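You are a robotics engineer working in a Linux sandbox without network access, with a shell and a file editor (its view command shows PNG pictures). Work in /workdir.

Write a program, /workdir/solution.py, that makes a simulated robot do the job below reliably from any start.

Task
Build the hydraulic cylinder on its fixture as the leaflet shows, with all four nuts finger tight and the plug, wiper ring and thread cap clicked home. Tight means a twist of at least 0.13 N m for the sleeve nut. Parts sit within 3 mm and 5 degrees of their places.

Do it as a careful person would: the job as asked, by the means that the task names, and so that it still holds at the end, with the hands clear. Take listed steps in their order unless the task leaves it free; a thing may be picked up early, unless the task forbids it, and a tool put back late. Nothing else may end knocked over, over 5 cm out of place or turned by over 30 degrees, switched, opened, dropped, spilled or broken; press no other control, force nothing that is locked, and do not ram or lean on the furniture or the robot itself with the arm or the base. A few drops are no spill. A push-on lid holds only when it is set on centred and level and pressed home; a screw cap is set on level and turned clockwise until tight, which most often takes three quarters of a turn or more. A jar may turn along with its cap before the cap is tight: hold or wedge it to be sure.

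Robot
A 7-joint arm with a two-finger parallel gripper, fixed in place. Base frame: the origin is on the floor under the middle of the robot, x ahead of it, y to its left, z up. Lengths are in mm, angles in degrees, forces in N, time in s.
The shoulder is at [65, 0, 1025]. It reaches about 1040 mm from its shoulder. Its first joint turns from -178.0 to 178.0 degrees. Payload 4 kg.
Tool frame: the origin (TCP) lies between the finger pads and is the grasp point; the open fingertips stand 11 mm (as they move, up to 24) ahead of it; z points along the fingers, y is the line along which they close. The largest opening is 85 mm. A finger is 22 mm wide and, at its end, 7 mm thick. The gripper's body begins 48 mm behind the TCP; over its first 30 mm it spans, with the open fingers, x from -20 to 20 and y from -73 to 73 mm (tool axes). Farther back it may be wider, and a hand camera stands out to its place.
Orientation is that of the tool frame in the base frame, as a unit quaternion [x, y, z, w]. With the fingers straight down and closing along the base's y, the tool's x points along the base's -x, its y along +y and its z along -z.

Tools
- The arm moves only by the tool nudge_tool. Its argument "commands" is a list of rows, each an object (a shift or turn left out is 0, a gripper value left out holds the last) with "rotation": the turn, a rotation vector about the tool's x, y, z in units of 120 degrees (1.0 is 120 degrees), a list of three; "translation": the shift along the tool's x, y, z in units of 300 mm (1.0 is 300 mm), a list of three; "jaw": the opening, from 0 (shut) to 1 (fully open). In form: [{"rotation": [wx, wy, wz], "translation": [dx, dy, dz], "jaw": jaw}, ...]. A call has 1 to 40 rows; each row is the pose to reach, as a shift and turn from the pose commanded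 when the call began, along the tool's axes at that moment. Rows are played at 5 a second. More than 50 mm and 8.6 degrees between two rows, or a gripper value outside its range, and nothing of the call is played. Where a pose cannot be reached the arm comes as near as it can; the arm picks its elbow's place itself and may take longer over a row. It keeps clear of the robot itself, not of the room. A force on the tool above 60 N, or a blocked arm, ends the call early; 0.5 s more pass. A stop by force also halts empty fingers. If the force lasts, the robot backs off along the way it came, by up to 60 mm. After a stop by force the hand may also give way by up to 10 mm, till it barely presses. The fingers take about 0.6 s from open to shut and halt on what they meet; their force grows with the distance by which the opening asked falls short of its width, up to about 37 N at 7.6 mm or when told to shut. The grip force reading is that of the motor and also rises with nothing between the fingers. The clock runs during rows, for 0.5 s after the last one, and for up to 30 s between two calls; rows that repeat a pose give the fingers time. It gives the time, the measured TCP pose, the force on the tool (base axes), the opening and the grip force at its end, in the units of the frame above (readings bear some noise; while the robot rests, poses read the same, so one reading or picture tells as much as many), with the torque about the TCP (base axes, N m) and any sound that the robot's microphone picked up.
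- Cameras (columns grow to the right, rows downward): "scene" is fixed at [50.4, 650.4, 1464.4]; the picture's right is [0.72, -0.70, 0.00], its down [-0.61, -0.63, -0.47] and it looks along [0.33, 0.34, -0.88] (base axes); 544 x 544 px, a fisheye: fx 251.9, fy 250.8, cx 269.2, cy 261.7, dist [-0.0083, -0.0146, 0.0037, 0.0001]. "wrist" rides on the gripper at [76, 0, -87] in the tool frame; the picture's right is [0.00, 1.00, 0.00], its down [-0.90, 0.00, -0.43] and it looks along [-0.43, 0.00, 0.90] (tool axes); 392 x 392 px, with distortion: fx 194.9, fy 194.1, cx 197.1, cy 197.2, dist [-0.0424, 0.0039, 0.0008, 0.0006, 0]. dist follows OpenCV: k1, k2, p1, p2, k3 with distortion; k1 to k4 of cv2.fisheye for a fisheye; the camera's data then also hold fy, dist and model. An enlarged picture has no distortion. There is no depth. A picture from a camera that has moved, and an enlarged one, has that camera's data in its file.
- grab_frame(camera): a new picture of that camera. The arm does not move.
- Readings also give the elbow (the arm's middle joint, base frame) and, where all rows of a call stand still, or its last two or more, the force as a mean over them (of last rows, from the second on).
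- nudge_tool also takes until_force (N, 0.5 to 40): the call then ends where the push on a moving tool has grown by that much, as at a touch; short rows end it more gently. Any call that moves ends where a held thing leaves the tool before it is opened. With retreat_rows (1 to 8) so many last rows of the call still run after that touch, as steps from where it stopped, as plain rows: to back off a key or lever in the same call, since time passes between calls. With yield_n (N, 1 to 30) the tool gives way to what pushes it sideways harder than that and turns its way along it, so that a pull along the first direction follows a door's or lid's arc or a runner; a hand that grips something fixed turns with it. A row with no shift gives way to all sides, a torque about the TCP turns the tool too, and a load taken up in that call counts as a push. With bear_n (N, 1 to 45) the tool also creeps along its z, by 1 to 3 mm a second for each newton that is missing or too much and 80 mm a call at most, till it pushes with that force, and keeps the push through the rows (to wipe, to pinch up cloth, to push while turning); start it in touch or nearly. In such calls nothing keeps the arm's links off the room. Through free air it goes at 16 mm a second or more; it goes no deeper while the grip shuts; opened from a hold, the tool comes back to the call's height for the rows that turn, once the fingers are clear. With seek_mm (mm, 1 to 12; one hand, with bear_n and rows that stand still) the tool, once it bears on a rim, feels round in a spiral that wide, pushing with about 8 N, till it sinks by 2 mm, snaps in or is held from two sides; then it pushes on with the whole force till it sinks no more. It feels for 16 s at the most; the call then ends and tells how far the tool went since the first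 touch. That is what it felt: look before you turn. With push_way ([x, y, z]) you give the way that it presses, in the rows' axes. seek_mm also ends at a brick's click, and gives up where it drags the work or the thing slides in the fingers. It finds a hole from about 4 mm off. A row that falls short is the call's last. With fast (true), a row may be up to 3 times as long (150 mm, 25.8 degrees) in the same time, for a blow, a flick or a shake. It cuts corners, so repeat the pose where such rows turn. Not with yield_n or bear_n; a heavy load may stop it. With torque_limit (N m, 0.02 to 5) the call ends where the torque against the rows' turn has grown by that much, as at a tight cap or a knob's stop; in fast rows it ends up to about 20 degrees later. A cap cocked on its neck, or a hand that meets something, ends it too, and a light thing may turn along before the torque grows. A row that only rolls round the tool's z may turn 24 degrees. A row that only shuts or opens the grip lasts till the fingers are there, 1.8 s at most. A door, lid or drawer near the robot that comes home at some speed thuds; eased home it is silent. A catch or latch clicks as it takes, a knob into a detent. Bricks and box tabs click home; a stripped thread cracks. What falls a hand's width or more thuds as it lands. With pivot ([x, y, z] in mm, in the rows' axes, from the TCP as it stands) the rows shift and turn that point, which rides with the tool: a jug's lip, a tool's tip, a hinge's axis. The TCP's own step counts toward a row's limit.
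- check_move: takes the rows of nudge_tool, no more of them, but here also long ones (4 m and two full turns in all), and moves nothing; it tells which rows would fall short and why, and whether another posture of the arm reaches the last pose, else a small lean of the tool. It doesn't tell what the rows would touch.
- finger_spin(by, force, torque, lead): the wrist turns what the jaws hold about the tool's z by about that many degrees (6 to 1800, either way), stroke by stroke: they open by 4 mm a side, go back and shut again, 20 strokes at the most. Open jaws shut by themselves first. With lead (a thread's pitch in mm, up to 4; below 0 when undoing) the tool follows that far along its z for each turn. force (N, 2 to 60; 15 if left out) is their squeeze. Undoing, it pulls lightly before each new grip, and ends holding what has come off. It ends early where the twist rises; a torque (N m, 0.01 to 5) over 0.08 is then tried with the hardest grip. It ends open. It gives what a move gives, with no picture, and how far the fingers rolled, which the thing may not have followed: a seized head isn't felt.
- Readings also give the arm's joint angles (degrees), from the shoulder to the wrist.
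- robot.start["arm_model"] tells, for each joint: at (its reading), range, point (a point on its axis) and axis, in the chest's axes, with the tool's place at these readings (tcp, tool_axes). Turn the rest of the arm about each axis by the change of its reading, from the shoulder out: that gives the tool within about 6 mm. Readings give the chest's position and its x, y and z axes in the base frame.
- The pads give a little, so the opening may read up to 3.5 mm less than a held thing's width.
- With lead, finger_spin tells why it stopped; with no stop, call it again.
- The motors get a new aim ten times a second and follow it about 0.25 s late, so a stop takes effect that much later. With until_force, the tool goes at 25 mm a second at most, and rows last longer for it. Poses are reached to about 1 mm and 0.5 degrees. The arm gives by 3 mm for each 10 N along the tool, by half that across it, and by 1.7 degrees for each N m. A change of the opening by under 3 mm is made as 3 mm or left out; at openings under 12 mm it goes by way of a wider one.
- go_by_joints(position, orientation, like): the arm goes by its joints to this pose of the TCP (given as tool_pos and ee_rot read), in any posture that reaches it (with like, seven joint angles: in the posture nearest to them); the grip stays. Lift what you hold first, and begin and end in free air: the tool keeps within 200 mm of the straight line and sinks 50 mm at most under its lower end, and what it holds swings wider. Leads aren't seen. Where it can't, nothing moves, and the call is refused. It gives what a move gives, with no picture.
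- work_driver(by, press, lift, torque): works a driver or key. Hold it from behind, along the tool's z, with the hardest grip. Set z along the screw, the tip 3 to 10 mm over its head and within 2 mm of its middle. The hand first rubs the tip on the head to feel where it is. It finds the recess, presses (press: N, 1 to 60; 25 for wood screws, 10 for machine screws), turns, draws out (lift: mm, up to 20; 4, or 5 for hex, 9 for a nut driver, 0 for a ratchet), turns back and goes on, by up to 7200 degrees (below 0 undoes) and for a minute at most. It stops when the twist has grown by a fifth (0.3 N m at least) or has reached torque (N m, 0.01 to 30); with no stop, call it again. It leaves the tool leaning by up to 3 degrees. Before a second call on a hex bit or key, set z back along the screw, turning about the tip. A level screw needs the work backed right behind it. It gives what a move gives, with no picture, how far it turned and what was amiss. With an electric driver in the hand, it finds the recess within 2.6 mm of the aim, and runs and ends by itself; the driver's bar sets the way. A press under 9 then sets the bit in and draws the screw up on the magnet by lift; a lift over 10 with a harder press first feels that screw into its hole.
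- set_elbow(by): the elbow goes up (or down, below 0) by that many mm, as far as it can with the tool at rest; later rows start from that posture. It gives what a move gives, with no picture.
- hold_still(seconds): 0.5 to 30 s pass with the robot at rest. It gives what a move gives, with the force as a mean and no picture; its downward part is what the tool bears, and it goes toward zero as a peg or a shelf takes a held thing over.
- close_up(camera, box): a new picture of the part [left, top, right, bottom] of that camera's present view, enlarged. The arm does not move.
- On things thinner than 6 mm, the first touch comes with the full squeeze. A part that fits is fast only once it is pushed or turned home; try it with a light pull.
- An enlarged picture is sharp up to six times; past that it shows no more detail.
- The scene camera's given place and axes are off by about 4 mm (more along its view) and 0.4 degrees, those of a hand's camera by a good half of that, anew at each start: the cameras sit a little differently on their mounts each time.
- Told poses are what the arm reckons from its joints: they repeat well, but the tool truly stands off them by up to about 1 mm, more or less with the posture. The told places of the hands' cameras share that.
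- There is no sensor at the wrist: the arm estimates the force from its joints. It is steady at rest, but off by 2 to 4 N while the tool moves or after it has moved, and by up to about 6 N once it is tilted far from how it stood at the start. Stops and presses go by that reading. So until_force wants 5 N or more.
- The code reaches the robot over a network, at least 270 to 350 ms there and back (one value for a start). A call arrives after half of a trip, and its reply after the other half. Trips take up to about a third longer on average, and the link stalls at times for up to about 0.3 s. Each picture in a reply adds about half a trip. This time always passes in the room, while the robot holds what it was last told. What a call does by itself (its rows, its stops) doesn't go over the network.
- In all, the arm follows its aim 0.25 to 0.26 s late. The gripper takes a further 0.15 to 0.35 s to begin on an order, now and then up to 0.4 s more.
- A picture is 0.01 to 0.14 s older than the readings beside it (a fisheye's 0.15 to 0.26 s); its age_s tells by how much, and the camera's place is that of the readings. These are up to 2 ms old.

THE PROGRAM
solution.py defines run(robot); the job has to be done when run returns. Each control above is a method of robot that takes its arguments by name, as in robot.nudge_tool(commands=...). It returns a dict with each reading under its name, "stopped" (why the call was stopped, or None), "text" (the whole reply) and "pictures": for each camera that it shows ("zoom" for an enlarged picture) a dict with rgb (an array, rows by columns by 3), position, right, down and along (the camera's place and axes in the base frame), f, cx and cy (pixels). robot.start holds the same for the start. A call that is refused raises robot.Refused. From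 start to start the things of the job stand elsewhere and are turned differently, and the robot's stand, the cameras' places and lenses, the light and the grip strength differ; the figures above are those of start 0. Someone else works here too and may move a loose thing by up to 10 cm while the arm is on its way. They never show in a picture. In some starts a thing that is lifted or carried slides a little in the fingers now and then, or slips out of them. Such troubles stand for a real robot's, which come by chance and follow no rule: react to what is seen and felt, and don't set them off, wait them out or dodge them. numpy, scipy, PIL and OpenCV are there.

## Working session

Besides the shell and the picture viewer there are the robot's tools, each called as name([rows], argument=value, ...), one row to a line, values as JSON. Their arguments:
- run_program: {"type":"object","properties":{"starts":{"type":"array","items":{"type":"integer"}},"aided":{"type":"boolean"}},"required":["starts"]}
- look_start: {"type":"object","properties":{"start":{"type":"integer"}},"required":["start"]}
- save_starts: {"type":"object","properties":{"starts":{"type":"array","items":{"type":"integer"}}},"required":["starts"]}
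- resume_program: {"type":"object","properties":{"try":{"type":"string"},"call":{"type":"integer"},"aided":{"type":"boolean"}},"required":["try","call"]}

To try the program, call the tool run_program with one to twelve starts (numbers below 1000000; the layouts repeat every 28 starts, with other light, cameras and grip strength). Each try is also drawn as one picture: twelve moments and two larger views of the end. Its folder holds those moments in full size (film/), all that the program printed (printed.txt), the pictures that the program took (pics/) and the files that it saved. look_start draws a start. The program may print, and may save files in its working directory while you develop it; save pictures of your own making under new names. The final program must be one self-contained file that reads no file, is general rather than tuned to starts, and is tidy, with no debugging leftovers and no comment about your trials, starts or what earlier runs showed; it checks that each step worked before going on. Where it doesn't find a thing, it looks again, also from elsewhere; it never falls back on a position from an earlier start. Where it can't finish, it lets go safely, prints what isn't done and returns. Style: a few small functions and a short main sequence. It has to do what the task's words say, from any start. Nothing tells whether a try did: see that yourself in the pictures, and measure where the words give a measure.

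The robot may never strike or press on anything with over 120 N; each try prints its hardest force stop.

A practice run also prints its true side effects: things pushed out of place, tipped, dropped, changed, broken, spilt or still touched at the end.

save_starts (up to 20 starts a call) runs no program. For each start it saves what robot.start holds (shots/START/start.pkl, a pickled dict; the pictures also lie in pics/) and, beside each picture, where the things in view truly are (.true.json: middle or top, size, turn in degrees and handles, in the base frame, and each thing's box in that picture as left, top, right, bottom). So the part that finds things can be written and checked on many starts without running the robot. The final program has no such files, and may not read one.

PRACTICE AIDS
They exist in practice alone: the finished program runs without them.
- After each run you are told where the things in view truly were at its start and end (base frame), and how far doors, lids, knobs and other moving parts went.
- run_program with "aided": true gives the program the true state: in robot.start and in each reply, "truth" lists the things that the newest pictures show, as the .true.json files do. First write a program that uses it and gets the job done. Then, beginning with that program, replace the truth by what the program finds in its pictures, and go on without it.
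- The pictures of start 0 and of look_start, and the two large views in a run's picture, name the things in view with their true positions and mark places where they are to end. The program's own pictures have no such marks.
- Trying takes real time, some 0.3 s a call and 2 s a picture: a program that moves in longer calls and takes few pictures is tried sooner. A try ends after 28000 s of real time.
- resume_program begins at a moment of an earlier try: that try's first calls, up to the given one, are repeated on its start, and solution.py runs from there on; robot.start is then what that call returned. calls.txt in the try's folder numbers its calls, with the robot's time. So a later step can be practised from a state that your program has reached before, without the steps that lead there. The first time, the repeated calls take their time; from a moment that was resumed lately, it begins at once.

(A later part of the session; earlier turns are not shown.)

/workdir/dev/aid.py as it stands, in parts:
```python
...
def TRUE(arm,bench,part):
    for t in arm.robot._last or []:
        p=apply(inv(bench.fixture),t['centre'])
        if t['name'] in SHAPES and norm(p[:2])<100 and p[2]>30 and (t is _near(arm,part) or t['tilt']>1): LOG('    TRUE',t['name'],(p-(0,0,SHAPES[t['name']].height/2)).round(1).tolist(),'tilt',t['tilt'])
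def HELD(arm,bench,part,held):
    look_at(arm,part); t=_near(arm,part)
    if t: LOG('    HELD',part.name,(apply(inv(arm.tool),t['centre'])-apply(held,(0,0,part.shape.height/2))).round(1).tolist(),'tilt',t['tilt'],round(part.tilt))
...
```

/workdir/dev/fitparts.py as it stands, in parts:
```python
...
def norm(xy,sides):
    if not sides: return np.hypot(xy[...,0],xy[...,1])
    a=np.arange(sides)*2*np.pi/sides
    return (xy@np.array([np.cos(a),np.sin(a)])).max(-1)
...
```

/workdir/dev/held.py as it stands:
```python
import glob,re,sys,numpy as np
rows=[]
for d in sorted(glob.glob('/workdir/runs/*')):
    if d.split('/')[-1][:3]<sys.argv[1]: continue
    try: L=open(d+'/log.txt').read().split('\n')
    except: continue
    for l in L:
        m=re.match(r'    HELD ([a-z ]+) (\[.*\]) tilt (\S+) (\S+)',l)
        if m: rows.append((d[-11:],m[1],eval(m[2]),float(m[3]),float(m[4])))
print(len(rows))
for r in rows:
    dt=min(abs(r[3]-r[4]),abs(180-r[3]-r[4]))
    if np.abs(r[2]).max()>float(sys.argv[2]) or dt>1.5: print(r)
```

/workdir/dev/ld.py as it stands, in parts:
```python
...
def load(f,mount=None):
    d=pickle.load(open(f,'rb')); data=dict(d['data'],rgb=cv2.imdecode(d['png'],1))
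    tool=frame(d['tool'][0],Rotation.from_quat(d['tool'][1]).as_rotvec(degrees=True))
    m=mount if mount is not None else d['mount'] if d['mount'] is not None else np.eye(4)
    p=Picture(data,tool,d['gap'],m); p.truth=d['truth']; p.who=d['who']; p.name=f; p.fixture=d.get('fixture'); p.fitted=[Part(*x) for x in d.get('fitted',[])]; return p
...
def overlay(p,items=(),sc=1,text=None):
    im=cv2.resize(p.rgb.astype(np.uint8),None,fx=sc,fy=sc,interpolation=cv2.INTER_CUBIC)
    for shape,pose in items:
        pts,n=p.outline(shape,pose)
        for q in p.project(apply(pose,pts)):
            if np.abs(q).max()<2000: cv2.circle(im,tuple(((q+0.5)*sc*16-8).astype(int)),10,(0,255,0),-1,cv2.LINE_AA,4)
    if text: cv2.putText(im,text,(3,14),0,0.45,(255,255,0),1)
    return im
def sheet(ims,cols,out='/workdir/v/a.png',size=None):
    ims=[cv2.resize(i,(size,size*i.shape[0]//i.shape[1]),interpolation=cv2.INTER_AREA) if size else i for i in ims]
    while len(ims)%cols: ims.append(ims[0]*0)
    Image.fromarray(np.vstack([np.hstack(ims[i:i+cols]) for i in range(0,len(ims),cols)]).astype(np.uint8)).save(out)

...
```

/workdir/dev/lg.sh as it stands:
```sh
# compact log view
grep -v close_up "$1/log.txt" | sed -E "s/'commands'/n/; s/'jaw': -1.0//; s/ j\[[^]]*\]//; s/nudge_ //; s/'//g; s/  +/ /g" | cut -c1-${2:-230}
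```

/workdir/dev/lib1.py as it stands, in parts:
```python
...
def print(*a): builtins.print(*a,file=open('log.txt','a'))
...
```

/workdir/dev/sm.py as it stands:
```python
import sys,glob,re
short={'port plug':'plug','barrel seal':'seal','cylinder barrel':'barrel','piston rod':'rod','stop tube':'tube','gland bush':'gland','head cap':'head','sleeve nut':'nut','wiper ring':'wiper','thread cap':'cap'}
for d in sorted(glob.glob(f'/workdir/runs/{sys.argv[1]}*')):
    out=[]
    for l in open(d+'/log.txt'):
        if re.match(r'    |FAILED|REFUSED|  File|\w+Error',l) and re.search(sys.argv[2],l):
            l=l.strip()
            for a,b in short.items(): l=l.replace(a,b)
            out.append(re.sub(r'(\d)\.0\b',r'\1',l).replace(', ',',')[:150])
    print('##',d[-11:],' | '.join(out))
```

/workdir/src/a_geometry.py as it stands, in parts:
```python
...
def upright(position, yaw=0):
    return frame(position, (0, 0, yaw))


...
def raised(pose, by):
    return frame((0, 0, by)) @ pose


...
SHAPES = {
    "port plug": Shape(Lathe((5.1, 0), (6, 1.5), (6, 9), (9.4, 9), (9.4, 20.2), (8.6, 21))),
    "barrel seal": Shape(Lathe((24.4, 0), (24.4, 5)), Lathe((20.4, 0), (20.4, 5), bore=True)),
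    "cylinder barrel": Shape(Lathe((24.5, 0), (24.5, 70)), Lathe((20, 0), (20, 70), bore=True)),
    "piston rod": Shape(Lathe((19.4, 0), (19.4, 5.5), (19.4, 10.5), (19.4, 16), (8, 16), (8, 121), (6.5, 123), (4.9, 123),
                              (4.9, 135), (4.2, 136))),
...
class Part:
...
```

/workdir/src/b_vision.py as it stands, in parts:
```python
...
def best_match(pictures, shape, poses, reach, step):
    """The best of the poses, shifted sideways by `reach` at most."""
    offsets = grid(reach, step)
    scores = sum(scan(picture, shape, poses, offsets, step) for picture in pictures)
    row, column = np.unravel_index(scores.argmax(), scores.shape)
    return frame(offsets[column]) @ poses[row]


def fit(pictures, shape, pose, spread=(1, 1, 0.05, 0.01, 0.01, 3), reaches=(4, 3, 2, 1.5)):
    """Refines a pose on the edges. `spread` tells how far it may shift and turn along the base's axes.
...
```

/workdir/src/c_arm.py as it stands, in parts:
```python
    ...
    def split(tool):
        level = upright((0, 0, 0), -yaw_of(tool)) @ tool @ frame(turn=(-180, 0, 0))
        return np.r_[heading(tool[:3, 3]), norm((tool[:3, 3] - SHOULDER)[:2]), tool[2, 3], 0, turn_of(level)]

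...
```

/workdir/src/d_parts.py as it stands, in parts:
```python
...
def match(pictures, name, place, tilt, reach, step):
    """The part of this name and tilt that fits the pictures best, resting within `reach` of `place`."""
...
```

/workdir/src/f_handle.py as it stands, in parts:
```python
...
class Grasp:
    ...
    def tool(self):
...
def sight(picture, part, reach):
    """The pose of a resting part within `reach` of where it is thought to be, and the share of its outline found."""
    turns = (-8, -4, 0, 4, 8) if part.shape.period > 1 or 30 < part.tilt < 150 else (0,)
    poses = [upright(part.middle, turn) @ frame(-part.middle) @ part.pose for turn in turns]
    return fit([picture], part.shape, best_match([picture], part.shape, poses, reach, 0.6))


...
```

```bash
cd /workdir; for s in 57 60 63; do echo "## $s"; grep -E "finger .*tighten" runs/028_start$s/log.txt | sed -E "s/^([0-9]+) ([0-9.]+) finger [a-z_<]+ \{([^}]*)\} p(\[[^]]*\]).* (T\[[^]]*\]) (g[^ ]*) j\[[^]]*\]/\1 \2 \4 \5 \6/" | cut -c1-330 | head -6; done; grep -m2 -E "finger .*fit_part" runs/028_start60/log.txt | cut -c1-450; echo; sh dev/lg.sh runs/028_start59 200 | tail -24
```

```text
## 57
366 1184.4 [537.4, 439.7, 905.6] T[0.04, -0.28, -0.04] g26.0/0.0 the twist at the wrist rose to the torque asked for ['mean force: [-1.26, -1.0, 1.08]', 'fingers rolled: 492.0', 'strokes: 5', 'stopped: the twist at the wrist rose to the torque asked for']
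372 1242.8 [452.6, 439.5, 905.3] T[-0.41, -0.16, -0.03] g26.4/0.1 the twist at the wrist rose to the torque asked for ['mean force: [-1.11, 1.85, 2.2]', 'fingers rolled: 266.0', 'strokes: 7', 'stopped: the twist at the wrist rose to the torque asked for']
378 1293.0 [495.1, 396.6, 904.4] T[-0.22, -0.1, -0.03] g26.0/0.1 the twist at the wrist rose to the torque asked for ['mean force: [-0.3, 1.12, 0.65]', 'fingers rolled: 424.0', 'strokes: 5', 'stopped: the twist at the wrist rose to the torque asked for']
384 1341.5 [495.3, 481.7, 903.7] T[-0.27, -0.14, 0.02] g26.0/0.1 the twist at the wrist rose to the torque asked for ['mean force: [-0.89, 0.79, 0.49]', 'fingers rolled: 404.0', 'strokes: 5', 'stopped: the twist at the wrist rose to the torque asked for']
390 1361.0 [537.3, 439.2, 907.5] T[-0.21, -0.1, 0.01] g26.0/0.0 the twist at the wrist rose to the torque asked for ['mean force: [-0.81, 1.08, 1.5]', 'fingers rolled: 1.0', 'strokes: 2', 'stopped: the twist at the wrist rose to the torque asked for']
396 1382.1 [453.0, 439.1, 906.7] T[-0.34, -0.13, 0.02] g26.0/0.1 the twist at the wrist rose to the torque asked for ['mean force: [-0.58, 1.57, 0.31]', 'fingers rolled: 27.0', 'strokes: 2', 'stopped: the twist at the wrist rose to the torque asked for']
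## 60
349 1215.3 [466.4, 439.7, 904.4] T[0.68, -0.32, -0.1] g25.9/0.0 the twist at the wrist rose to the torque asked for ['mean force: [-2.03, -2.84, 2.18]', 'fingers rolled: 500.0', 'strokes: 5', 'stopped: the twist at the wrist rose to the torque asked for']
355 1265.2 [382.3, 438.7, 906.7] T[0.27, -0.25, -0.18] g26.9/0.0 it turns too hard, or the strokes slip, at about 0.23 N m ['mean force: [-0.29, -1.3, 1.36]', 'fingers rolled: 264.0', 'strokes: 5', 'stopped: it turns too hard, or the strokes slip, at about 0.23 N m']
## 63
336 1154.2 [501.5, 474.1, 903.4] T[-0.02, 0.21, -0.11] g26.0/0.0 the twist at the wrist rose to the torque asked for ['mean force: [1.13, -0.19, -0.15]', 'fingers rolled: 492.0', 'strokes: 5', 'stopped: the twist at the wrist rose to the torque asked for']
342 1212.7 [417.1, 473.9, 904.2] T[-0.37, -0.27, -0.13] g26.4/0.1 it turns too hard, or the strokes slip, at about 0.29 N m ['mean force: [-1.61, 1.17, 1.0]', 'fingers rolled: 256.0', 'strokes: 7', 'stopped: it turns too hard, or the strokes slip, at about 0.29 N m']
276 638.2 finger spin<fit_part<persist<build {'by': 1500, 'lead': 1.5} p[467.3, 440.0, 911.4] yaw-135.2 z[0.6 0.9] F[-0.7, -3.0, 0.4] T[0.5, -0.18, -0.02] g25.9/0.1 j[62, 47, 33, 65, -25, 73, -167]  ['mean force: [-1.09, -3.12, 0.7]', 'fingers rolled: 900.0', 'strokes: 6']
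277 695.0 finger spin<fit_part<persist<build {'by': 600.0, 'lead': 1.5} p[466.9, 438.7, 909.2] yaw-16.1 z[0.7 0.7] F[0.6, -2.4, -0.1] T[0.54, -0.12, -0.12] g25.9/0.1 j[49, 45, 4, 65, -3, 70, -61]  ['mean force: [0.63, -2.44, -0.04]', 'fingers rolled: 600.0', 'strokes: 5']

526 1659.9 take<fetch<bring_over<fit_part<persist {n: 8, until_force: 12, d: [0.1, -0.1, 54.9], } p[392.6, 314.7, 769.4] yaw7.6 z[0.2 0.1] F[0.6, 2.7, -1.3] T[-0.45, 0.11, 0.18] g31.0/0.0 
527 1661.8 jaws<take<fetch<bring_over<fit_part {n: 3, d: [0.0, -0.0, 0.0], jaw: 0.0} p[392.6, 314.6, 769.3] yaw7.1 z[0.2 0.1] F[-1.1, 2.0, -1.2] T[-0.34, -0.15, 0.22] g18.0/38.0 [mean force: [-0.8, 2.
529 1664.3 take<fetch<bring_over<fit_part<persist {n: 6, d: [0.1, -0.0, -60.0], } p[392.7, 314.7, 829.3] yaw7.1 z[0.2 0.1] F[-1.0, 1.9, -1.8] T[-0.09, -0.12, 0.09] g17.6/37.7 
530 1667.3 travel<carry<bring_over<fit_part<persist {n: 11, d: [48.1, -118.2, -135.8], } p[425.3, 438.5, 964.9] yaw45.0 z[-0.1 0.3] F[-1.2, 2.2, 0.1] T[-0.36, -0.12, 0.16] g17.6/38.1 
 refit thread cap [0.11, 0.12, 0.01] 0.69
 HELD thread cap [1.2, -1.1, 7.0] tilt 1 0
533 1670.1 move<bring_over<fit_part<persist<build {n: 3, d: [-0.1, 0.2, 11.9], } p[425.4, 438.3, 955.3] yaw44.9 z[0. 0.3] F[0.1, 1.1, 3.4] T[-0.29, 0.19, 0.1] g17.6/37.7 
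534 1672.9 lower<insert<fit_part<persist<build {n: 18, until_force: 7, d: [-0.1, 0.1, 25.0], } p[425.2, 438.1, 944.2] yaw44.9 z[-0.1 0.3] F[0.1, 2.6, -0.2] T[-0.4, 0.06, 0.04] g17.6/37.6 stopped in ro
 lowered thread cap [-0.1, 0.3, 174.9]
535 1681.1 insert<fit_part<persist<build {n: 3, bear_n: 10, seek_mm: 3, d: [0.0, -0.0, 0.0], } p[424.3, 436.0, 944.6] yaw45.2 z[0.4 1.9] F[0.7, 3.5, -0.6] T[-0.45, 0.01, 0.06] g17.6/37.7 stopped in ro
 sought thread cap [0.3, -1.0, 175.3]
536 1682.6 lower<insert<fit_part<persist<build {n: 9, until_force: 7, d: [-0.4, 0.3, 14.3], } p[424.5, 435.9, 944.6] yaw45.2 z[0.5 1.8] F[-0.1, 2.9, -0.5] T[-0.33, -0.09, 0.06] g17.6/37.6 stopped in r
 lowered thread cap [0.6, -1.0, 175.3]
537 1692.5 insert<fit_part<persist<build {n: 3, bear_n: 10, seek_mm: 3, d: [0.0, 0.0, 0.0], } p[425.0, 438.5, 944.1] yaw45.0 z[0.1 0.7] F[-1.0, 1.2, 0.1] T[-0.28, -0.21, 0.13] g17.6/37.5 stopped in ro
 sought thread cap [-0.6, 0.7, 174.8]
538 1693.9 lower<insert<fit_part<persist<build {n: 9, until_force: 7, d: [-0.1, 0.1, 13.8], } p[424.8, 438.6, 944.1] yaw45.0 z[0.1 0.7] F[-0.9, 1.9, -0.9] T[-0.38, -0.2, 0.15] g17.6/37.7 stopped in ro
 lowered thread cap [-0.8, 0.6, 174.8]
539 1703.4 insert<fit_part<persist<build {n: 3, bear_n: 10, seek_mm: 3, d: [0.0, 0.0, 0.0], } p[424.3, 436.4, 944.3] yaw45.1 z[1.1 3. ] F[0.9, 2.8, -0.5] T[-0.21, 0.05, 0.13] g17.6/38.2 stopped in row
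 sought thread cap [-0.1, -0.1, 175.0]
540 1704.9 lower<insert<fit_part<persist<build {n: 9, until_force: 7, d: [-0.7, 0.3, 14.0], } p[424.5, 436.6, 944.3] yaw45.0 z[1.1 3. ] F[-0.1, 2.2, -0.9] T[-0.18, -0.01, 0.15] g17.6/37.3 stopped in r
 lowered thread cap [-0.1, 0.2, 175.0]
541 1713.2 insert<fit_part<persist<build {n: 3, bear_n: 10, seek_mm: 3, d: [0.0, 0.0, 0.0], } p[423.6, 435.3, 944.1] yaw45.1 z[2. 4.3] F[-0.5, 1.5, -0.6] T[-0.06, -0.18, 0.03] g17.6/38.1 stopped in ro
 sought thread cap [0.0, -0.5, 174.9]
FAILED the thread cap does not go in
```

```bash
cd /workdir; python3 dev/sm.py 028_start57 'lowered|sought|pressed|verify|TRUE|nut \[|tight|LOST|SHORT|HELD|refit' | cut -c1-6000
```

```text
## 028_start57 LOST the fingers did not close on the plug | refit plug [0.07,-0.14,0.01] 0.78 | HELD plug [-1.5,0.2,0.5] tilt 0 0 | lowered plug [82,0.1,29.5] | pressed plug 16.6 -0.2 True | verify plug [-0.1,-0.1,-0.5] [0.2,-0.1,0] 0.51 | TRUE plug [82.3,-0.6,28.1] tilt 0 | refit seal [-0.15,0.07,0.01] 0.67 | HELD seal [0.1,-0.1,0.7] tilt 0 0 | lowered seal [-0.1,0.4,43.4] | pressed seal 12.2 0.2 False | verify seal [-0,-0,-1] [-0.2,-0.1,-0] 0.58 | TRUE seal [0.3,-0.4,31.1] tilt 0 | LOST the barrel slipped out | refit barrel [-0.15,0.17,0.01] 0.72 | HELD barrel [-0.3,0.2,0.2] tilt 0 0 | lowered barrel [0.1,0,37.2] | verify barrel [-0.5,-0.5,-0.7] [-0.2,0.1,-0] 0.67 | TRUE barrel [-0.4,-1.1,36.6] tilt 0 | refit rod [-0.09,-0.08,0.01] 0.84 | HELD rod [-0.7,0.6,0.8] tilt 0 0 | lowered rod [0.1,0.8,43.9] | verify rod [-0.2,0.1,-0.6] [0.1,0,0] 0.72 | TRUE rod [0.3,-0.4,43.6] tilt 0 | refit tube [-0.3,-0.11,0] 0.83 | HELD tube [-1.3,0.3,0.4] tilt 0 0 | lowered tube [-0.1,0,99.4] | verify tube [-0.4,0.1,-1.5] [-0.2,-0.2,0] 0.63 | TRUE tube [0.3,-0.4,59.6] tilt 0 | LOST the gland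 slipped out | HELD gland [-1.8,-0.3,1.3] tilt 0 0 | refit gland [-0.22,0.1,0.01] 0.81 | HELD gland [-0.5,0.2,0] tilt 0 0 | lowered gland [-0.4,0.6,104.1] | pressed gland 19.8 0.2 False | verify gland [-0.5,0.1,0.1] [-0.4,-0,0] 0.77 | TRUE gland [0.3,-0.4,99.1] tilt 0 | HELD head [-2.1,0.1,-0.2] tilt 0 0 | refit head [-0.12,-0.21,0.01] 0.65 | HELD head [-0.8,-1.4,0.5] tilt 0 0 | lowered head [0.2,-0.2,116.2] | verify head [-0.4,-0,0.2] [0.1,-0.2,0.1] 0.73 | TRUE head [1,-1.1,115.6] tilt 0 | measured nut [(0,0.59),(90,0.17)] true (0,[1.4,1.2,0.4]) at [344,99,10] | sight nut [-0.6,-0.6,0] 0.74 | HELD nut [-1.7,0.6,0.6] tilt 0 0 | measured nut [(0,0.6),(90,0.26)] true (0,[0.3,1.8,0.4]) at [-270,-58,10] | sight nut [-0.2,-0.6,-0] 0.93 | refit nut [0.08,-0.21,0.02] 0.72 | HELD nut [0.3,-0.9,0.9] tilt 0 0 | lowered nut [30.3,29.2,140.4] | verify nut [0,0.1,0.7] [0.1,0.2,0.4] 0.91 | TRUE nut [30.1,29.2,133.6] tilt 0 | measured nut [(0,0.75),(90,0.36)] true (0,[0.1,0.9,0.4]) at [239,-117,10] | sight nut [-0.3,-0,0] 0.89 | refit nut [-0.32,0.14,-0.01] 0.68 | HELD nut [-0.4,0.7,0.4] tilt 0 0 | lowered nut [-29.6,-29.8,140.5] | verify nut [-0,0.4,0.4] [0.1,0.1,0.3] 0.89 | TRUE nut [-30.2,-30.8,133.6] tilt 0 | measured nut [(0,0.61),(90,0.38)] true (0,[0.2,0.8,0.4]) at [-109,6,10] | sight nut [0.2,-0.1,-0] 0.89 | refit nut [0.06,0,0] 0.69 | HELD nut [-0.9,0.1,-0.1] tilt 1 0 | lowered nut [30.2,-29.9,140.3] | verify nut [0.1,-0.1,0.2] [-0.5,0.4,-0.3] 0.89 | TRUE nut [30.6,-30.9,133.6] tilt 0 | measured nut [(0,0.82),(90,0.31)] true (0,[0.6,1.1,0.4]) at [278,12,10] | sight nut [-0.1,-0.6,0] 0.82 | refit nut [0.1,0.36,0] 0.67 | HELD nut [-0.8,1,0.9] tilt 0 0 | lowered nut [-29.5,30.1,140] | verify nut [-0.1,-0.1,0.6] [-0,0.1,0.3] 0.91 | TRUE nut [-29.3,29.3,133.6] tilt 0 | nut [30.2,29.4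,133.3] 0.71 | tight True 492 | TRUE nut [30.1,29.2,131.6] tilt 0 | nut [-30,-30.1,134.2] 0.59 | tight True 266 | TRUE nut [-30.2,-30.8,131.6] tilt 0 | nut [29.9,-30.3,133.9] 0.81 | tight True 424 | TRUE nut [30.6,-30.9,131.6] tilt 0 | nut [-30.1,29.3,132.7] 0.72 | tight True 404 | TRUE nut [-29.3,29.3,131.6] tilt 0 | nut [30.2,29.7,132.2] 0.53 | tight True 1 | TRUE nut [30.1,29.2,131.6] tilt 0 | nut [-30.3,-29.8,133.2] 0.53 | tight True 27 | TRUE nut [-30.2,-30.8,131.6] tilt 0 | nut [29.9,-30.2,132.1] 0.68 | tight True 2 | TRUE nut [30.6,-30.9,131.6] tilt 0 | nut [-29.9,30.6,133.5] 0.53 | tight True 11 | TRUE nut [-29.3,29.3,131.6] tilt 0 | HELD wiper [-1,-0.2,0.6] tilt 0 0 | refit wiper [-0.07,0.16,0.01] 0.72 | HELD wiper [-1.1,0.4,0.7] tilt 0 0 | lowered wiper [-0,0.3,145.2] | pressed wiper 28.9 0.3 True | verify wiper [0.2,-0.2,-0.6] [0.3,-0,-0] 0.77 | TRUE wiper [0.3,-0.4,143.6] tilt 0 | refit cap [-0.04,-0.2,0.02] 0.74 | HELD cap [-1.2,0.4,0.4] tilt 0 0 | lowered cap [0.7,0.3,167.7] | pressed cap 20.8 -0.7 True | verify cap [-0.1,0.2,0.1] [0.2,-0.2,-0] 0.64 | TRUE cap [0.3,-0.4,166.1] tilt 0
```

```bash
cd /workdir; export OMP_NUM_THREADS=1; python3 dev/held.py 028 1.9; python3 - <<'EOF'
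import pickle,glob
f=sorted(glob.glob('/workdir/runs/028_start57/p0*.pk'))[-1]
d=pickle.load(open(f,'rb'))
for t in d['truth']:
    if t['name'] in('sleeve nut','thread cap'): print(t); 
EOF
cat > dev/slips.py <<'EOF'
import glob,re,sys
for d in sorted(glob.glob('/workdir/runs/*')):
    if d.split('/')[-1][:3]<sys.argv[1]: continue
    L=open(d+'/log.txt').read().split('\n'); t0=None; n=0; out=[]
    for i,l in enumerate(L):
        if 'jaws<take' in l and "'jaw': 0.0" in l: t0=float(l.split()[1]); n+=1; p0=eval(re.search(r' p(\[.*?\])',l)[1])
        if 'left the tool' in l and l[0]!=' ':
            p=eval(re.search(r' p(\[.*?\])',l)[1]); nm=[x for x in L[i:i+3] if 'LOST' in x]
            out.append(f"{nm[0][13:22] if nm else '?'} {l.split()[3][:12]} t{float(l.split()[1])-t0:.1f} up{p[2]-p0[2]:.0f} side{((p[0]-p0[0])**2+(p[1]-p0[1])**2)**.5:.0f}")
    print(d[-11:],n,out)
EOF
python3 dev/slips.py 028
```

```text
91
('028_start57', 'head cap', [-2.1, 0.1, -0.2], 0.0, 0.0)
('028_start59', 'piston rod', [-3.2, -0.5, 1.0], 1.0, 1.0)
('028_start59', 'thread cap', [1.2, -1.1, 7.0], 1.0, 0.0)
('028_start60', 'sleeve nut', [-0.8, -0.4, 2.7], 1.0, 0.0)
{'name': 'sleeve nut', 'centre': [495.0, 481.0, 882.0], 'size': [17.0, 20.0, 20.0], 'yaw': 178.0, 'tilt': 0, 'foot_top_z': [872.0, 892.0]}
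{'name': 'sleeve nut', 'centre': [537.0, 439.0, 882.0], 'size': [17.0, 20.0, 20.0], 'yaw': 109.0, 'tilt': 0, 'foot_top_z': [872.0, 892.0]}
{'name': 'sleeve nut', 'centre': [495.0, 396.0, 882.0], 'size': [17.0, 20.0, 20.0], 'yaw': -5.0, 'tilt': 0, 'foot_top_z': [872.0, 892.0]}
{'name': 'sleeve nut', 'centre': [452.0, 439.0, 882.0], 'size': [17.0, 20.0, 20.0], 'yaw': 161.0, 'tilt': 0, 'foot_top_z': [872.0, 892.0]}
{'name': 'thread cap', 'centre': [495.0, 439.0, 916.0], 'size': [18.0, 18.0, 19.0], 'yaw': 166.0, 'tilt': 0, 'foot_top_z': [906.0, 925.0]}
028_start57 20 ['cylinder  take<fetch<b t2.8 up61 side0', 'gland bus take<fetch<b t2.6 up58 side2']
028_start59 24 ['piston ro take<fetch<b t2.8 up61 side0', 'gland bus travel<carry t5.3 up200 side130', 'sleeve nu take<fetch<b t2.8 up60 side0', 'sleeve nu take<fetch<b t2.5 up55 side2', '? move<shift<p t34.1 up152 side145']
028_start60 15 []
028_start61 13 []
028_start62 12 ['? move<shift<p t38.4 up55 side170']
028_start63 14 ['? move<shift<p t33.0 up53 side262']
```

```bash
cd /workdir; export OMP_NUM_THREADS=1; sh dev/lg.sh runs/028_start62 260 | grep -B8 -A4 "left the tool" | cut -c1-260; python3 dev/sm.py 028 'TRUE' | sed 's/TRUE //g; s/ tilt 0//g' | cut -c1-900
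```

```text
88 184.9 press<fit_part<persist<build {n: 2, d: [-0.0, -0.0, 3.0], } p[389.1, 403.8, 802.9] yaw45.2 z[0. 0.] F[-1.5, -3.1, 16.4] T[-0.14, 0.29, -0.05] g40.3/3.3 
89 186.1 press<fit_part<persist<build {n: 2, d: [-0.0, -0.0, 3.0], } p[389.0, 403.9, 802.6] yaw45.2 z[0.1 0.1] F[-2.3, -4.2, 20.6] T[-0.14, 0.37, -0.05] g41.2/5.5 
90 187.4 press<fit_part<persist<build {n: 2, d: [-0.0, 0.0, 3.0], } p[388.9, 403.8, 802.4] yaw45.2 z[-0.1 0.3] F[-4.4, -4.7, 25.7] T[-0.14, 0.46, -0.05] g41.7/8.0 
91 188.7 press<fit_part<persist<build {n: 2, d: [-0.0, 0.0, 3.0], } p[388.4, 404.1, 801.6] yaw45.3 z[-0.3 0.5] F[-5.3, -5.9, 31.0] T[-0.16, 0.53, 0.02] g42.8/10.8 
92 190.7 press<fit_part<persist<build {n: 2, d: [-0.0, 0.0, 3.0], } p[388.3, 404.1, 801.1] yaw45.3 z[-0.3 0.7] F[-6.5, -7.0, 35.1] T[-0.3, 0.53, 0.02] g42.8/13.3 
93 191.9 press<fit_part<persist<build {n: 2, d: [-0.0, 0.0, 3.0], } p[388.2, 404.2, 800.6] yaw45.3 z[-0.3 0.6] F[-7.5, -7.5, 38.7] T[-0.36, 0.54, 0.0] g43.1/14.9 
94 194.2 press<fit_part<persist<build {n: 2, d: [-0.0, 0.0, 3.0], } p[389.3, 403.3, 798.6] yaw45.2 z[0.1 0.3] F[-7.9, -9.1, 43.4] T[-0.64, 0.33, -0.11] g42.3/10.0 
 pressed barrel seal 43.6 -0.6 False
95 195.6 move<shift<press<fit_part<persist {n: 4, d: [0.4, -0.1, -68.6], } p[388.7, 403.5, 831.9] yaw45.0 z[0.1 0.1] F[0.5, 0.7, 0.9] T[-0.23, 0.21, 0.06] g30.8/0.1 stopped in row 4: the held thing left the tool; the commanded pose is now the measured one [sto
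 verify barrel seal [-0.6, -0.3, -0.6] [-0.1, 0.1, -0.0] 0.62
 TRUE barrel seal [-0.2, 0.4, 31.8] tilt 0
97 198.7 travel<face<inspect<find<fetch {n: 9, d: [-157.0, -66.2, -174.1], jaw: 85.0} p[230.4, 338.1, 1005.2] yaw63.3 z[4.4 9. ] F[1.7, 0.8, -0.3] T[-0.2, 0.13, 0.02] g85.1/0.1 
 FALSE cylinder barrel 90 0.23
## 028_start57 plug [82.3,-0.6,28.1] | seal [0.3,-0.4,31.1] | barrel [-0.4,-1.1,36.6] | rod [0.3,-0.4,43.6] | tube [0.3,-0.4,59.6] | gland [0.3,-0.4,99.1] | head [1,-1.1,115.6] | nut [30.1,29.2,133.6] | nut [-30.2,-30.8,133.6] | nut [30.6,-30.9,133.6] | nut [-29.3,29.3,133.6] | nut [30.1,29.2,131.6] | nut [-30.2,-30.8,131.6] | nut [30.6,-30.9,131.6] | nut [-29.3,29.3,131.6] | nut [30.1,29.2,131.6] | nut [-30.2,-30.8,131.6] | nut [30.6,-30.9,131.6] | nut [-29.3,29.3,131.6] | wiper [0.3,-0.4,143.6] | cap [0.3,-0.4,166.1]
## 028_start59 plug [80.5,0.6,28.6] | seal [-1.5,0.5,31.6] | barrel [-1.5,0.5,37.1] | rod [-1.5,0.5,44.1] | tube [-0.8,-0.2,60.1] | gland [-0.8,1.2,99.6] | head [-1.5,0.5,116.1] | nut [28.9,30.9,134.1] | nut [-31.1,-29.3,134.1] tilt 180 | nut [29,-29.9,134.1] | nut [-31.1,-29.3,134.1] tilt 180 | nut [-31.2,30.1,134.1] | nut [-31.1,-29.3,134.1] tilt 180 | nut [28.9,30.9,132.1] | nut [-31.1,-29.3,134.1] tilt 180 | nut [-31.1,-29.3,132.1] tilt 180 | nut [29,-29.9,132.1] | nut [-31.1,-29.3,132.1] tilt 180 | nut [-31.2,30.1,132.1] | nut [-31.1,-29.3,132.1] tilt 180 | nut [28.9,30.9,132.1] | nut [-31.1,-29.3,132.1] tilt 180 | nut [-31.1,-29.3,132.1] tilt 180 | nut [29,-29.9,132.1] | nut [-31.1,-29.3,132.1] tilt 180 | nut [-31.2,30.1,132.1] | nut [-31.1,-29.3,132.1] tilt 180 | nut [-31.1,-29.3,132.1] tilt 180 | wiper [-1.5,0.5,144.1]
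## 028_start60 plug [81.6,-0.9,27.4] | seal [-0.4,-0.8,31.4] | barrel [0.3,-0.1,35.9] | rod [1,-0.8,42.9] | tube [1,-0.8,58.9] | gland [0.3,-0.1,98.4] | head [1,-0.8,114.9] | nut [30,29.6,132.9] | nut [-30.1,-30.5,132.9] | nut [30,-31.3,132.9] | nut [-30.1,28.9,132.9] | nut [30,29.6,130.9]
## 028_start61 plug [81.6,0.7,28.7] | seal [-0.5,0.8,31.7] | barrel [-0.5,0.8,37.2] | rod [-0.5,0.8,44.2] | tube [-0.5,0.8,60.2] | gland [-0.5,0.8,98.7] | head [-0.5,0.8,116.2] | nut [30,31.2,134.2] | nut [-30.2,-28.8,134.2] | nut [29.9,-29.6,134.2] | nut [-30.1,30.6,134.2] | nut [30,31.2,132.2]
## 028_start62 plug [81.9,0.6,28.8] | seal [-0.2,0.4,31.8] | barrel [-0.2,0.4,37.3] | rod [-0.2,0.4,44.3] | tube [-0.2,0.4,60.3] | gland [-0.2,0.4,98.8] | head [-0.2,0.4,116.3] | nut [29.5,30.2,134.3] | nut [-30.5,-30,134.3] | nut [29.6,-29.2,134.3] | nut [-29.9,30.1,134.3] | nut [29.5,30.2,132.3]
## 028_start63 plug [81.7,-0.1,29.2] | seal [0.4,0.4,33.2] | barrel [0.4,0.4,37.7] | rod [0.4,0.4,44.7] | tube [0.4,0.4,60.7] | gland [-0.4,1.2,100.2] | head [-0.4,-0.3,116.7] | nut [30,30.2,134.7] | nut [-30,-30,134.7] | nut [29.4,-29.9,134.7] | nut [-30.1,29.4,134.7] | nut [30,30.2,132.7]
```

```bash
cd /workdir; python3 dev/sm.py 028 'pressed|sought' | sed 's/pressed //g' | cut -c1-500;  python3 dev/sm.py 028 'verify' | sed -E 's/verify //g; s/\] \[[^]]*\]/]/g' | cut -c1-700; python3 dev/sm.py 028 'lowered' | sed -E 's/lowered //g' | cut -c1-500; sh dev/lg.sh runs/028_start62 200 | grep -B14 "^88 " | cut -c1-200
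```

```text
## 028_start57 plug 16.6 -0.2 True | seal 12.2 0.2 False | gland 19.8 0.2 False | wiper 28.9 0.3 True | cap 20.8 -0.7 True
## 028_start59 plug 23.1 -0.3 True | seal 14.8 0 False | gland 20 0.3 False | wiper 28.6 -0.3 True | sought cap [0.3,-1,175.3] | sought cap [-0.6,0.7,174.8] | sought cap [-0.1,-0.1,175] | sought cap [0,-0.5,174.9]
## 028_start60 plug 19.4 -0.3 True | seal 13.2 0.1 False | gland 17.5 1.2 False | sought head [-0.8,0.4,115.1] | sought nut [29.5,-28.9,142.8]
## 028_start61 plug 24 -0.3 True | seal 13.7 0 False | gland 15.9 0.1 False
## 028_start62 plug 24.6 -0.2 True | seal 43.6 -0.6 False | gland 16.8 -0.2 False
## 028_start63 plug 26.3 -0.2 True | seal 23.4 0.2 False | gland 20.6 0.3 False
## 028_start57 plug [-0.1,-0.1,-0.5] 0.51 | seal [-0,-0,-1] 0.58 | barrel [-0.5,-0.5,-0.7] 0.67 | rod [-0.2,0.1,-0.6] 0.72 | tube [-0.4,0.1,-1.5] 0.63 | gland [-0.5,0.1,0.1] 0.77 | head [-0.4,-0,0.2] 0.73 | nut [0,0.1,0.7] 0.91 | nut [-0,0.4,0.4] 0.89 | nut [0.1,-0.1,0.2] 0.89 | nut [-0.1,-0.1,0.6] 0.91 | wiper [0.2,-0.2,-0.6] 0.77 | cap [-0.1,0.2,0.1] 0.64
## 028_start59 plug [0,-0.1,-0] 0.64 | seal [-0.1,0.2,-0.8] 0.63 | barrel [0.1,-0.3,-1.5] 0.67 | rod [-0.1,-0.3,-1] 0.82 | tube [-0,-0.4,-1.1] 0.64 | gland [0.2,0.7,0.2] 0.76 | head [0.1,-0.1,0.2] 0.66 | nut [-0.2,-0.1,0.2] 0.96 | nut [-0.1,-0.2,0.1] 0.91 | nut [0,-0.3,0.2] 0.92 | nut [-0.1,-0.2,0.1] 0.95 | wiper [0.2,0.3,0.5] 0.65
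## 028_start60 plug [-0,-0.1,0.5] 0.65 | seal [-0,-0.2,-0] 0.65 | barrel [-0.1,-0.9,-0.8] 0.76 | rod [0.7,-0.7,-0.7] 0.8 | tube [0.2,0.2,4.6] 0.33 | gland [0.5,0.2,1.1] 0.86 | head [-0.9,-0,0.8] 0.64 | nut [-0,-0.1,0] 0.88 | nut [-0.3,-0,0] 0.83 | nut [-0.1,-0.5,-0.1] 0.86 | nut [-0.2,0.2,0.2] 0.82
## 028_start61 plug [0.1,-0,0.7] 0.62 | seal [0.2,0.4,-0.1] 0.67 | barrel [-0.6,-0.1,-0.3] 0.76 | rod [-0.2,0.3,-0.5] 0.81 | tube [0,-0.3,-0.9] 0.71 | gland [0.1,0.4,0.4] 0.89 | head [0.4,0.1,-0.3] 0.74 | nut [-0.2,-0.2,0.3] 0.86 | nut [-0.2,-0.1,0.2] 0.81 | nut [-0.3,0,0.3] 0.85 | nut [0.1,-0.1,0.2] 0.8
## 028_start62 plug [0.1,0.1,0.1] 0.67 | seal [-0.6,-0.3,-0.6] 0.62 | barrel [-0.2,-0.7,-0.7] 0.72 | rod [0.2,0,-0] 0.72 | tube [0.1,-0.2,-0.3] 0.66 | gland [-0,-0.1,0.1] 0.8 | head [-0.2,0.2,0.1] 0.7 | nut [0,-0.1,0.9] 0.91 | nut [0.4,-0,0.1] 0.76 | nut [0.1,-0.2,0.3] 0.88 | nut [-0.2,-0.1,0.3] 0.86
## 028_start63 plug [0,-0,-0.5] 0.46 | seal [-0,-0,-0.8] 0.61 | barrel [0,-1,-0.4] 0.71 | rod [0,-0.2,-0.8] 0.74 | tube [-0,0,0.9] 0.67 | gland [0.6,0.2,-0.3] 0.72 | head [-0.5,-0.3,0.2] 0.76 | nut [-0.3,0.1,0.4] 0.99 | nut [0.1,-0.2,0.3] 0.8 | nut [0.1,-0.1,-0.1] 0.91 | nut [-0,-0.2,-0.2] 0.84
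## 028_start57 plug [82,0.1,29.5] | seal [-0.1,0.4,43.4] | barrel [0.1,0,37.2] | rod [0.1,0.8,43.9] | tube [-0.1,0,99.4] | gland [-0.4,0.6,104.1] | head [0.2,-0.2,116.2] | nut [30.3,29.2,140.4] | nut [-29.6,-29.8,140.5] | nut [30.2,-29.9,140.3] | nut [-29.5,30.1,140] | wiper [-0,0.3,145.2] | cap [0.7,0.3,167.7]
## 028_start59 plug [82,-0.2,29.3] | seal [0,-0.1,43.1] | barrel [-0.4,0.2,37.9] | rod [-0.4,-0.2,44.1] | tube [-0.1,-0.2,98.6] | gland [-0.7,0.1,103.8] | head [-0.1,0,116.2] | nut [29.7,29.9,140.3] | nut [-30.3,-29.8,141.4] | nut [29.9,-30.6,139.7] | nut [-30.4,30.1,139.9] | wiper [-0.1,0.7,145.3] | cap [-0.1,0.3,174.9] | cap [0.6,-1,175.3] | cap [-0.8,0.6,174.8] | cap [-0.1,0.2,175]
## 028_start60 plug [82.2,0.2,29.3] | seal [-0.2,-0.2,44.1] | barrel [0.1,0.3,37.2] | rod [0.9,0.8,44.1] | tube [0.2,0,99.6] | gland [0.4,-0.1,103.3] | head [0.3,0.4,139.6] | nut [29.9,30,140.5] | nut [-30.4,-30.5,139.7] | nut [29.9,-29.3,143.4] | nut [-30.3,29.8,140.2]
## 028_start61 plug [81.7,0,29.6] | seal [0.2,0.4,43.4] | barrel [-0.1,-0.8,36.7] | rod [-0.2,0.1,44.2] | tube [-0.4,0.1,99.1] | gland [-0.1,0.3,103.8] | head [0.1,0.2,115.7] | nut [29.8,29.9,140.2] | nut [-29.9,-30.2,140.1] | nut [29.9,-30.4,140.2] | nut [-29.9,30.4,140.3]
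## 028_start62 plug [81.4,0.2,28.8] | seal [-0.5,-0.6,43.6] | barrel [0,-0.1,36.7] | rod [0.6,0,43.6] | tube [0,0,99.3] | gland [-0.1,-0.2,103.5] | head [-0.6,-0.7,116.1] | nut [29.8,29.6,140.2] | nut [-30,-30.4,139.9] | nut [29.9,-30.4,140] | nut [-30.1,30.1,139.7]
## 028_start63 plug [82.1,-0.1,29.1] | seal [-0.1,-0.3,43.2] | barrel [0.1,0.2,37] | rod [-0.2,0.3,44.1] | tube [-0.5,0.3,99] | gland [0.2,-0.1,103.3] | head [-0.1,-0.2,116.1] | nut [29.7,29.9,140] | nut [-30.1,-30,140] | nut [29.7,-30,139.9] | nut [-30.4,29.2,140]
 refit barrel seal [-0.54, -0.26, 0.04] 0.72
 HELD barrel seal [0.9, 0.0, 0.2] tilt 0 0
77 166.4 move<bring_over<fit_part<persist<build {n: 3, d: [-0.3, -0.7, 12.0], } p[402.8, 388.8, 813.9] yaw44.7 z[ 0.1 -0.1] F[0.3, 0.5, 1.5] T[-0.05, -0.04, -0.04] g6.7/40.7 
78 169.1 lower<insert<fit_part<persist<build {n: 10, until_force: 7, d: [-0.0, -0.0, 12.3], } p[402.7, 388.2, 808.2] yaw44.7 z[ 0.1 -0.1] F[0.3, 0.7, 1.9] T[-0.13, 0.01, 0.09] g6.7/40.7 stopped in row
 lowered barrel seal [-0.5, -0.6, 43.6]
79 171.1 jaws<let_go<fit_part<persist<build {n: 3, d: [0.0, -0.0, 0.0], jaw: 12.6} p[402.7, 388.3, 808.3] yaw44.7 z[ 0.1 -0.1] F[0.4, 1.1, 1.7] T[-0.13, -0.01, 0.1] g12.9/0.1 [mean force: [0.4, 1.03, 
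80 173.2 let_go<fit_part<persist<build {n: 6, d: [0.0, -0.0, -60.0], } p[402.7, 388.1, 867.9] yaw44.7 z[ 0.1 -0.1] F[0.0, 0.3, 0.0] T[-0.11, -0.07, -0.07] g12.9/0.0 
81 174.9 travel<press<fit_part<persist<build {n: 2, d: [0.2, -20.0, 38.9], jaw: 40.5} p[388.6, 402.6, 829.6] yaw45.0 z[-0. 0.4] F[1.0, 0.6, -0.1] T[-0.19, -0.05, -0.06] g40.9/0.0 
82 175.9 move<shift<press<fit_part<persist {n: 1, d: [-0.0, 0.0, 16.0], } p[388.8, 402.8, 813.4] yaw45.0 z[-0. 0.4] F[1.2, 0.4, -0.2] T[-0.02, 0.04, 0.04] g40.9/0.1 
83 177.9 move<shift<press<fit_part<persist {n: 15, until_force: 6, d: [-0.0, 0.0, 22.0], } p[389.1, 403.0, 808.4] yaw45.2 z[-0.1 0.3] F[0.3, -0.8, 1.0] T[0.07, 0.01, -0.11] g40.9/0.1 stopped in row 6:
84 179.2 press<fit_part<persist<build {n: 2, d: [-0.0, 0.0, 3.0], } p[389.2, 403.0, 808.3] yaw45.0 z[-0. 0.4] F[-0.7, -2.0, 5.6] T[0.06, 0.03, -0.12] g40.9/0.3 
85 180.4 press<fit_part<persist<build {n: 2, d: [-0.0, 0.0, 3.0], } p[389.1, 403.1, 808.2] yaw45.0 z[-0. 0.4] F[-2.0, -3.3, 10.8] T[0.0, 0.05, -0.11] g41.2/1.0 
86 182.4 press<fit_part<persist<build {n: 2, d: [-0.0, 0.0, 3.0], } p[389.2, 403.2, 806.7] yaw45.0 z[0.4 0. ] F[-1.1, -3.5, 13.2] T[-0.12, 0.3, 0.0] g40.0/1.8 
87 183.7 press<fit_part<persist<build {n: 2, d: [-0.0, 0.0, 3.0], } p[389.0, 403.5, 805.3] yaw45.2 z[0.4 0.3] F[-1.3, -3.3, 15.6] T[-0.04, 0.31, -0.02] g40.3/2.1 
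88 184.9 press<fit_part<persist<build {n: 2, d: [-0.0, -0.0, 3.0], } p[389.1, 403.8, 802.9] yaw45.2 z[0. 0.] F[-1.5, -3.1, 16.4] T[-0.14, 0.29, -0.05] g40.3/3.3 
```

```bash
cd /workdir; export OMP_NUM_THREADS=1 OPENBLAS_NUM_THREADS=1; cat > dev/t14.py <<'EOF'
exec(open('/workdir/dev/ld.py').read())
from multiprocessing import Pool
cv2.setNumThreads(1)
def pairs(pat):
    out=[]
    for r in sorted(glob.glob('/workdir/runs/'+pat)):
        L=open(r+'/log.txt').read().split('\n'); a=None
        for i,l in enumerate(L):
            if 'close_up look<look_at<take' in l: a=int(l.split()[0])
            if l.startswith('    HELD') and 'bring_over' in L[i-1]:
                m=re.match(r'    HELD ([a-z ]+) (\[.*\])',l); out.append((r,a,int(L[i-1].split()[0]),m[1],eval(m[2])))
    return out
def job(x):
    r,a,b,name,err=x; A=load(f'{r}/p{a:04d}.pk'); B=load(f'{r}/p{b:04d}.pk'); sh=SHAPES[name]
    t=min((t for t in A.truth if t['name']==name),key=lambda t:norm(t['centre']-A.tool[:3,3]))
    part=Part(name,upright(np.array(t['centre'])-(0,0,sh.height/2),t['yaw']+(30 if 'nut' in name else 0)))
    if 'seal' not in name: part.pose[2,3]=A.fixture[2,3]
    pose,sa=sight(A,part,2.5)
    if 'nut' in name:
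        part.pose=part.pose@upright((0,0,0),30); p2,s2=sight(A,part,2.5)
        if s2>sa: pose,sa=p2,s2
    seen=inv(A.tool)@pose; res=[]
    for d in (0,3,7):
        p0=raised(B.tool@seen,d)
        guesses=[raised(p0,-k) for k in np.arange(-2,14,0.5)]
        g=best_match([B],sh,guesses,0.6,0.6)
        p,s=fit([B],sh,g,(0.2,0.2,1,0.1,0.1,1))
        res.append(round(float(p0[2,3]-p[2,3]-d),1))
    return name,r[-2:],b,round(float(sa),2),round(float(s),2),res,err[2],pose,p,a,r
if __name__=='__main__':
    with Pool(2) as P: R=P.map(job,pairs(sys.argv[1]))
    pickle.dump(R,open('v/H.pk','wb'))
    for n in SHAPES:
        print(n,' '.join(f"[{x[1]} {x[3]},{x[4]} {x[5][0]}{'' if np.ptp(x[5])<0.5 else x[5]}{'' if abs(x[6])<1.8 else ' TRUE %s'%x[6]}]" for x in R if x[0]==n))
EOF
grep -m1 "look_at<take" runs/028_start57/log.txt | cut -c1-100; python3 dev/t14.py '028*'
```

```text
40 close_up look<look_at<take<fetch<bring_over<fit_part {'camera': 'wrist', 'box': [167, 162, 231, 2
port plug [57 0.51,0.64 0.9] [59 0.77,0.71 0.3] [59 0.6,0.52 0.1] [60 0.63,0.6 0.3] [60 0.54,0.61 -0.0] [61 0.58,0.62 0.4] [62 0.55,0.64 0.3] [63 0.58,0.41 -1.5]
barrel seal [57 0.57,0.64 0.3] [59 0.58,0.67 0.6] [60 0.69,0.77 0.0] [61 0.68,0.68 -0.4] [62 0.66,0.75 0.2] [63 0.58,0.67 0.4]
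cylinder barrel [57 0.68,0.69 1.3] [59 0.68,0.7 0.5] [59 0.68,0.67 1.0] [60 0.78,0.82 0.2] [60 0.72,0.68 0.7] [61 0.82,0.86 1.4] [61 0.74,0.77 0.7] [62 0.67,0.73 1.0] [63 0.67,0.72 2.5]
piston rod [57 0.71,0.65 -0.6] [59 0.35,0.17 -0.5[-0.5, -0.5, -7.1]] [59 0.25,0.17 -1.7[-1.7, -1.7, -9.0]] [59 0.63,0.67 0.6] [60 0.73,0.71 -0.5] [60 0.66,0.69 0.0] [61 0.74,0.72 0.1] [62 0.7,0.66 0.3] [63 0.65,0.66 0.0]
stop tube [57 0.45,0.61 0.2] [59 0.47,0.55 0.5] [59 0.43,0.55 0.4] [60 0.61,0.56 -0.5] [61 0.65,0.59 0.4] [62 0.47,0.55 -0.3] [63 0.57,0.56 -0.8]
gland bush [57 0.64,0.68 2.3] [57 0.64,0.67 -0.3] [59 0.65,0.63 -0.3] [60 0.72,0.68 0.4] [61 0.76,0.66 -0.1] [62 0.72,0.69 0.8] [63 0.62,0.64 0.3] [63 0.62,0.58 0.1]
head cap [57 0.82,0.77 0.2] [57 0.73,0.85 0.8] [59 0.83,0.82 0.5] [60 0.83,0.86 -0.2] [60 0.87,0.9 -0.7] [61 0.93,0.89 -0.1] [61 0.82,0.85 0.5] [62 0.87,0.87 0.3] [63 0.83,0.8 0.4]
sleeve nut [57 0.73,0.48 1.0] [57 0.91,0.65 0.7] [57 0.93,0.76 0.2] [57 0.95,0.67 0.7] [57 0.87,0.65 0.7] [59 0.75,0.51 0.3] [59 0.92,0.56 1.0] [59 0.21,0.22 0.0[0.0, -4.7, -4.7]] [59 0.95,0.72 1.4] [59 0.8,0.62 0.8] [59 0.9,0.65 0.6] [60 0.83,0.75 -0.4] [60 0.75,0.45 1.1] [60 0.8,0.56 0.7] [60 0.93,0.71 2.1 TRUE 2.7] [61 0.66,0.56 0.8] [61 0.66,0.66 0.2] [61 0.75,0.65 -0.1] [61 0.84,0.6 0.0] [62 0.93,0.65 0.6] [62 0.95,0.63 0.1] [62 0.68,0.57 1.1] [62 0.79,0.69 0.3] [62 0.81,0.64 -0.3] [63 0.74,0.46 3.0] [63 0.91,0.49 2.4 TRUE 1.9] [63 0.68,0.44 0.4] [63 0.9,0.6 -0.6] [63 0.97,0.62 0.3] [63 0.85,0.62 -0.1]
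wiper ring [57 0.64,0.63 0.3] [57 0.49,0.47 0.2] [59 0.54,0.47 0.7]
thread cap [57 0.53,0.48 1.0] [59 0.57,0.41 10.1[10.1, 10.1, 7.7] TRUE 7.0]
seal rest 
```

```bash
cd /workdir; cat > dev/slips.py <<'EOF'
import glob,re,sys,os
for d in sorted(glob.glob('/workdir/runs/*')):
    if d.split('/')[-1][:3]<sys.argv[1] or not os.path.exists(d+'/log.txt'): continue
    L=open(d+'/log.txt').read().split('\n'); t0=None; n=0; out=[]; fx=None
    for i,l in enumerate(L):
        if l.startswith('    FIX'): fx=eval(re.search(r'\[.*?\]',l)[0])
        if 'jaws<take' in l and "'jaw': 0.0" in l: t0=float(l.split()[1]); n+=1; p0=eval(re.search(r' p(\[.*?\])',l)[1])
        if 'left the tool' in l and l[0]!=' ' and t0 and 'press' not in l:
            p=eval(re.search(r' p(\[.*?\])',l)[1]); nm=[x for x in L[i:i+3] if 'LOST' in x]
            out.append(f"{nm[0].split()[-3] if nm else '?'} t{float(l.split()[1])-t0:.1f} up{p[2]-p0[2]:.0f} side{((p[0]-p0[0])**2+(p[1]-p0[1])**2)**.5:.0f} fix{((p[0]-fx[0])**2+(p[1]-fx[1])**2)**.5 if fx else 0:.0f}")
    if out: print(d[-11:],n,out)
EOF
python3 dev/slips.py 000
```

```text
023_start29 16 ['the t4.8 up196 side127 fix70', 'nut t2.4 up61 side0 fix266']
023_start30 6 ['the t4.1 up192 side1 fix123']
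024_start32 4 ['the t6.4 up154 side369 fix305']
024_start34 4 ['rod t2.7 up61 side1 fix371']
024_start43 4 ['plug t2.4 up51 side1 fix352']
024_start44 4 ['bush t2.2 up38 side0 fix237']
026_start49 16 ['rod t10.5 up160 side392 fix376', 'cap t3.0 up60 side0 fix209']
027_start56 6 ['tube t8.7 up11 side134 fix192']
028_start57 20 ['barrel t2.8 up61 side0 fix268', 'bush t2.6 up58 side2 fix151']
028_start59 24 ['rod t2.8 up61 side0 fix306', 'bush t5.3 up200 side130 fix262', 'nut t2.8 up60 side0 fix323', 'nut t2.5 up55 side2 fix294']
```

```bash
cd /workdir; export OMP_NUM_THREADS=1 OPENBLAS_NUM_THREADS=1; cat > dev/t15.py <<'EOF'
exec(open('/workdir/dev/ld.py').read())
ims=[]
for r in sorted(glob.glob('runs/028*')):
    L=open(r+'/log.txt').read().split('\n')
    for i,l in enumerate(L):
        if l.startswith('    verify stop tube'):
            p=load(f"{r}/p{int(L[i-1].split()[0]):04d}.pk"); p.others=p.fitted
            ims.append(overlay(p,[(SHAPES['stop tube'],p.fixture@upright((0,0,60)))],text=r[-2:]))
sheet(ims,6,size=230)
EOF
python3 dev/t15.py
```

```text
(no output)
```

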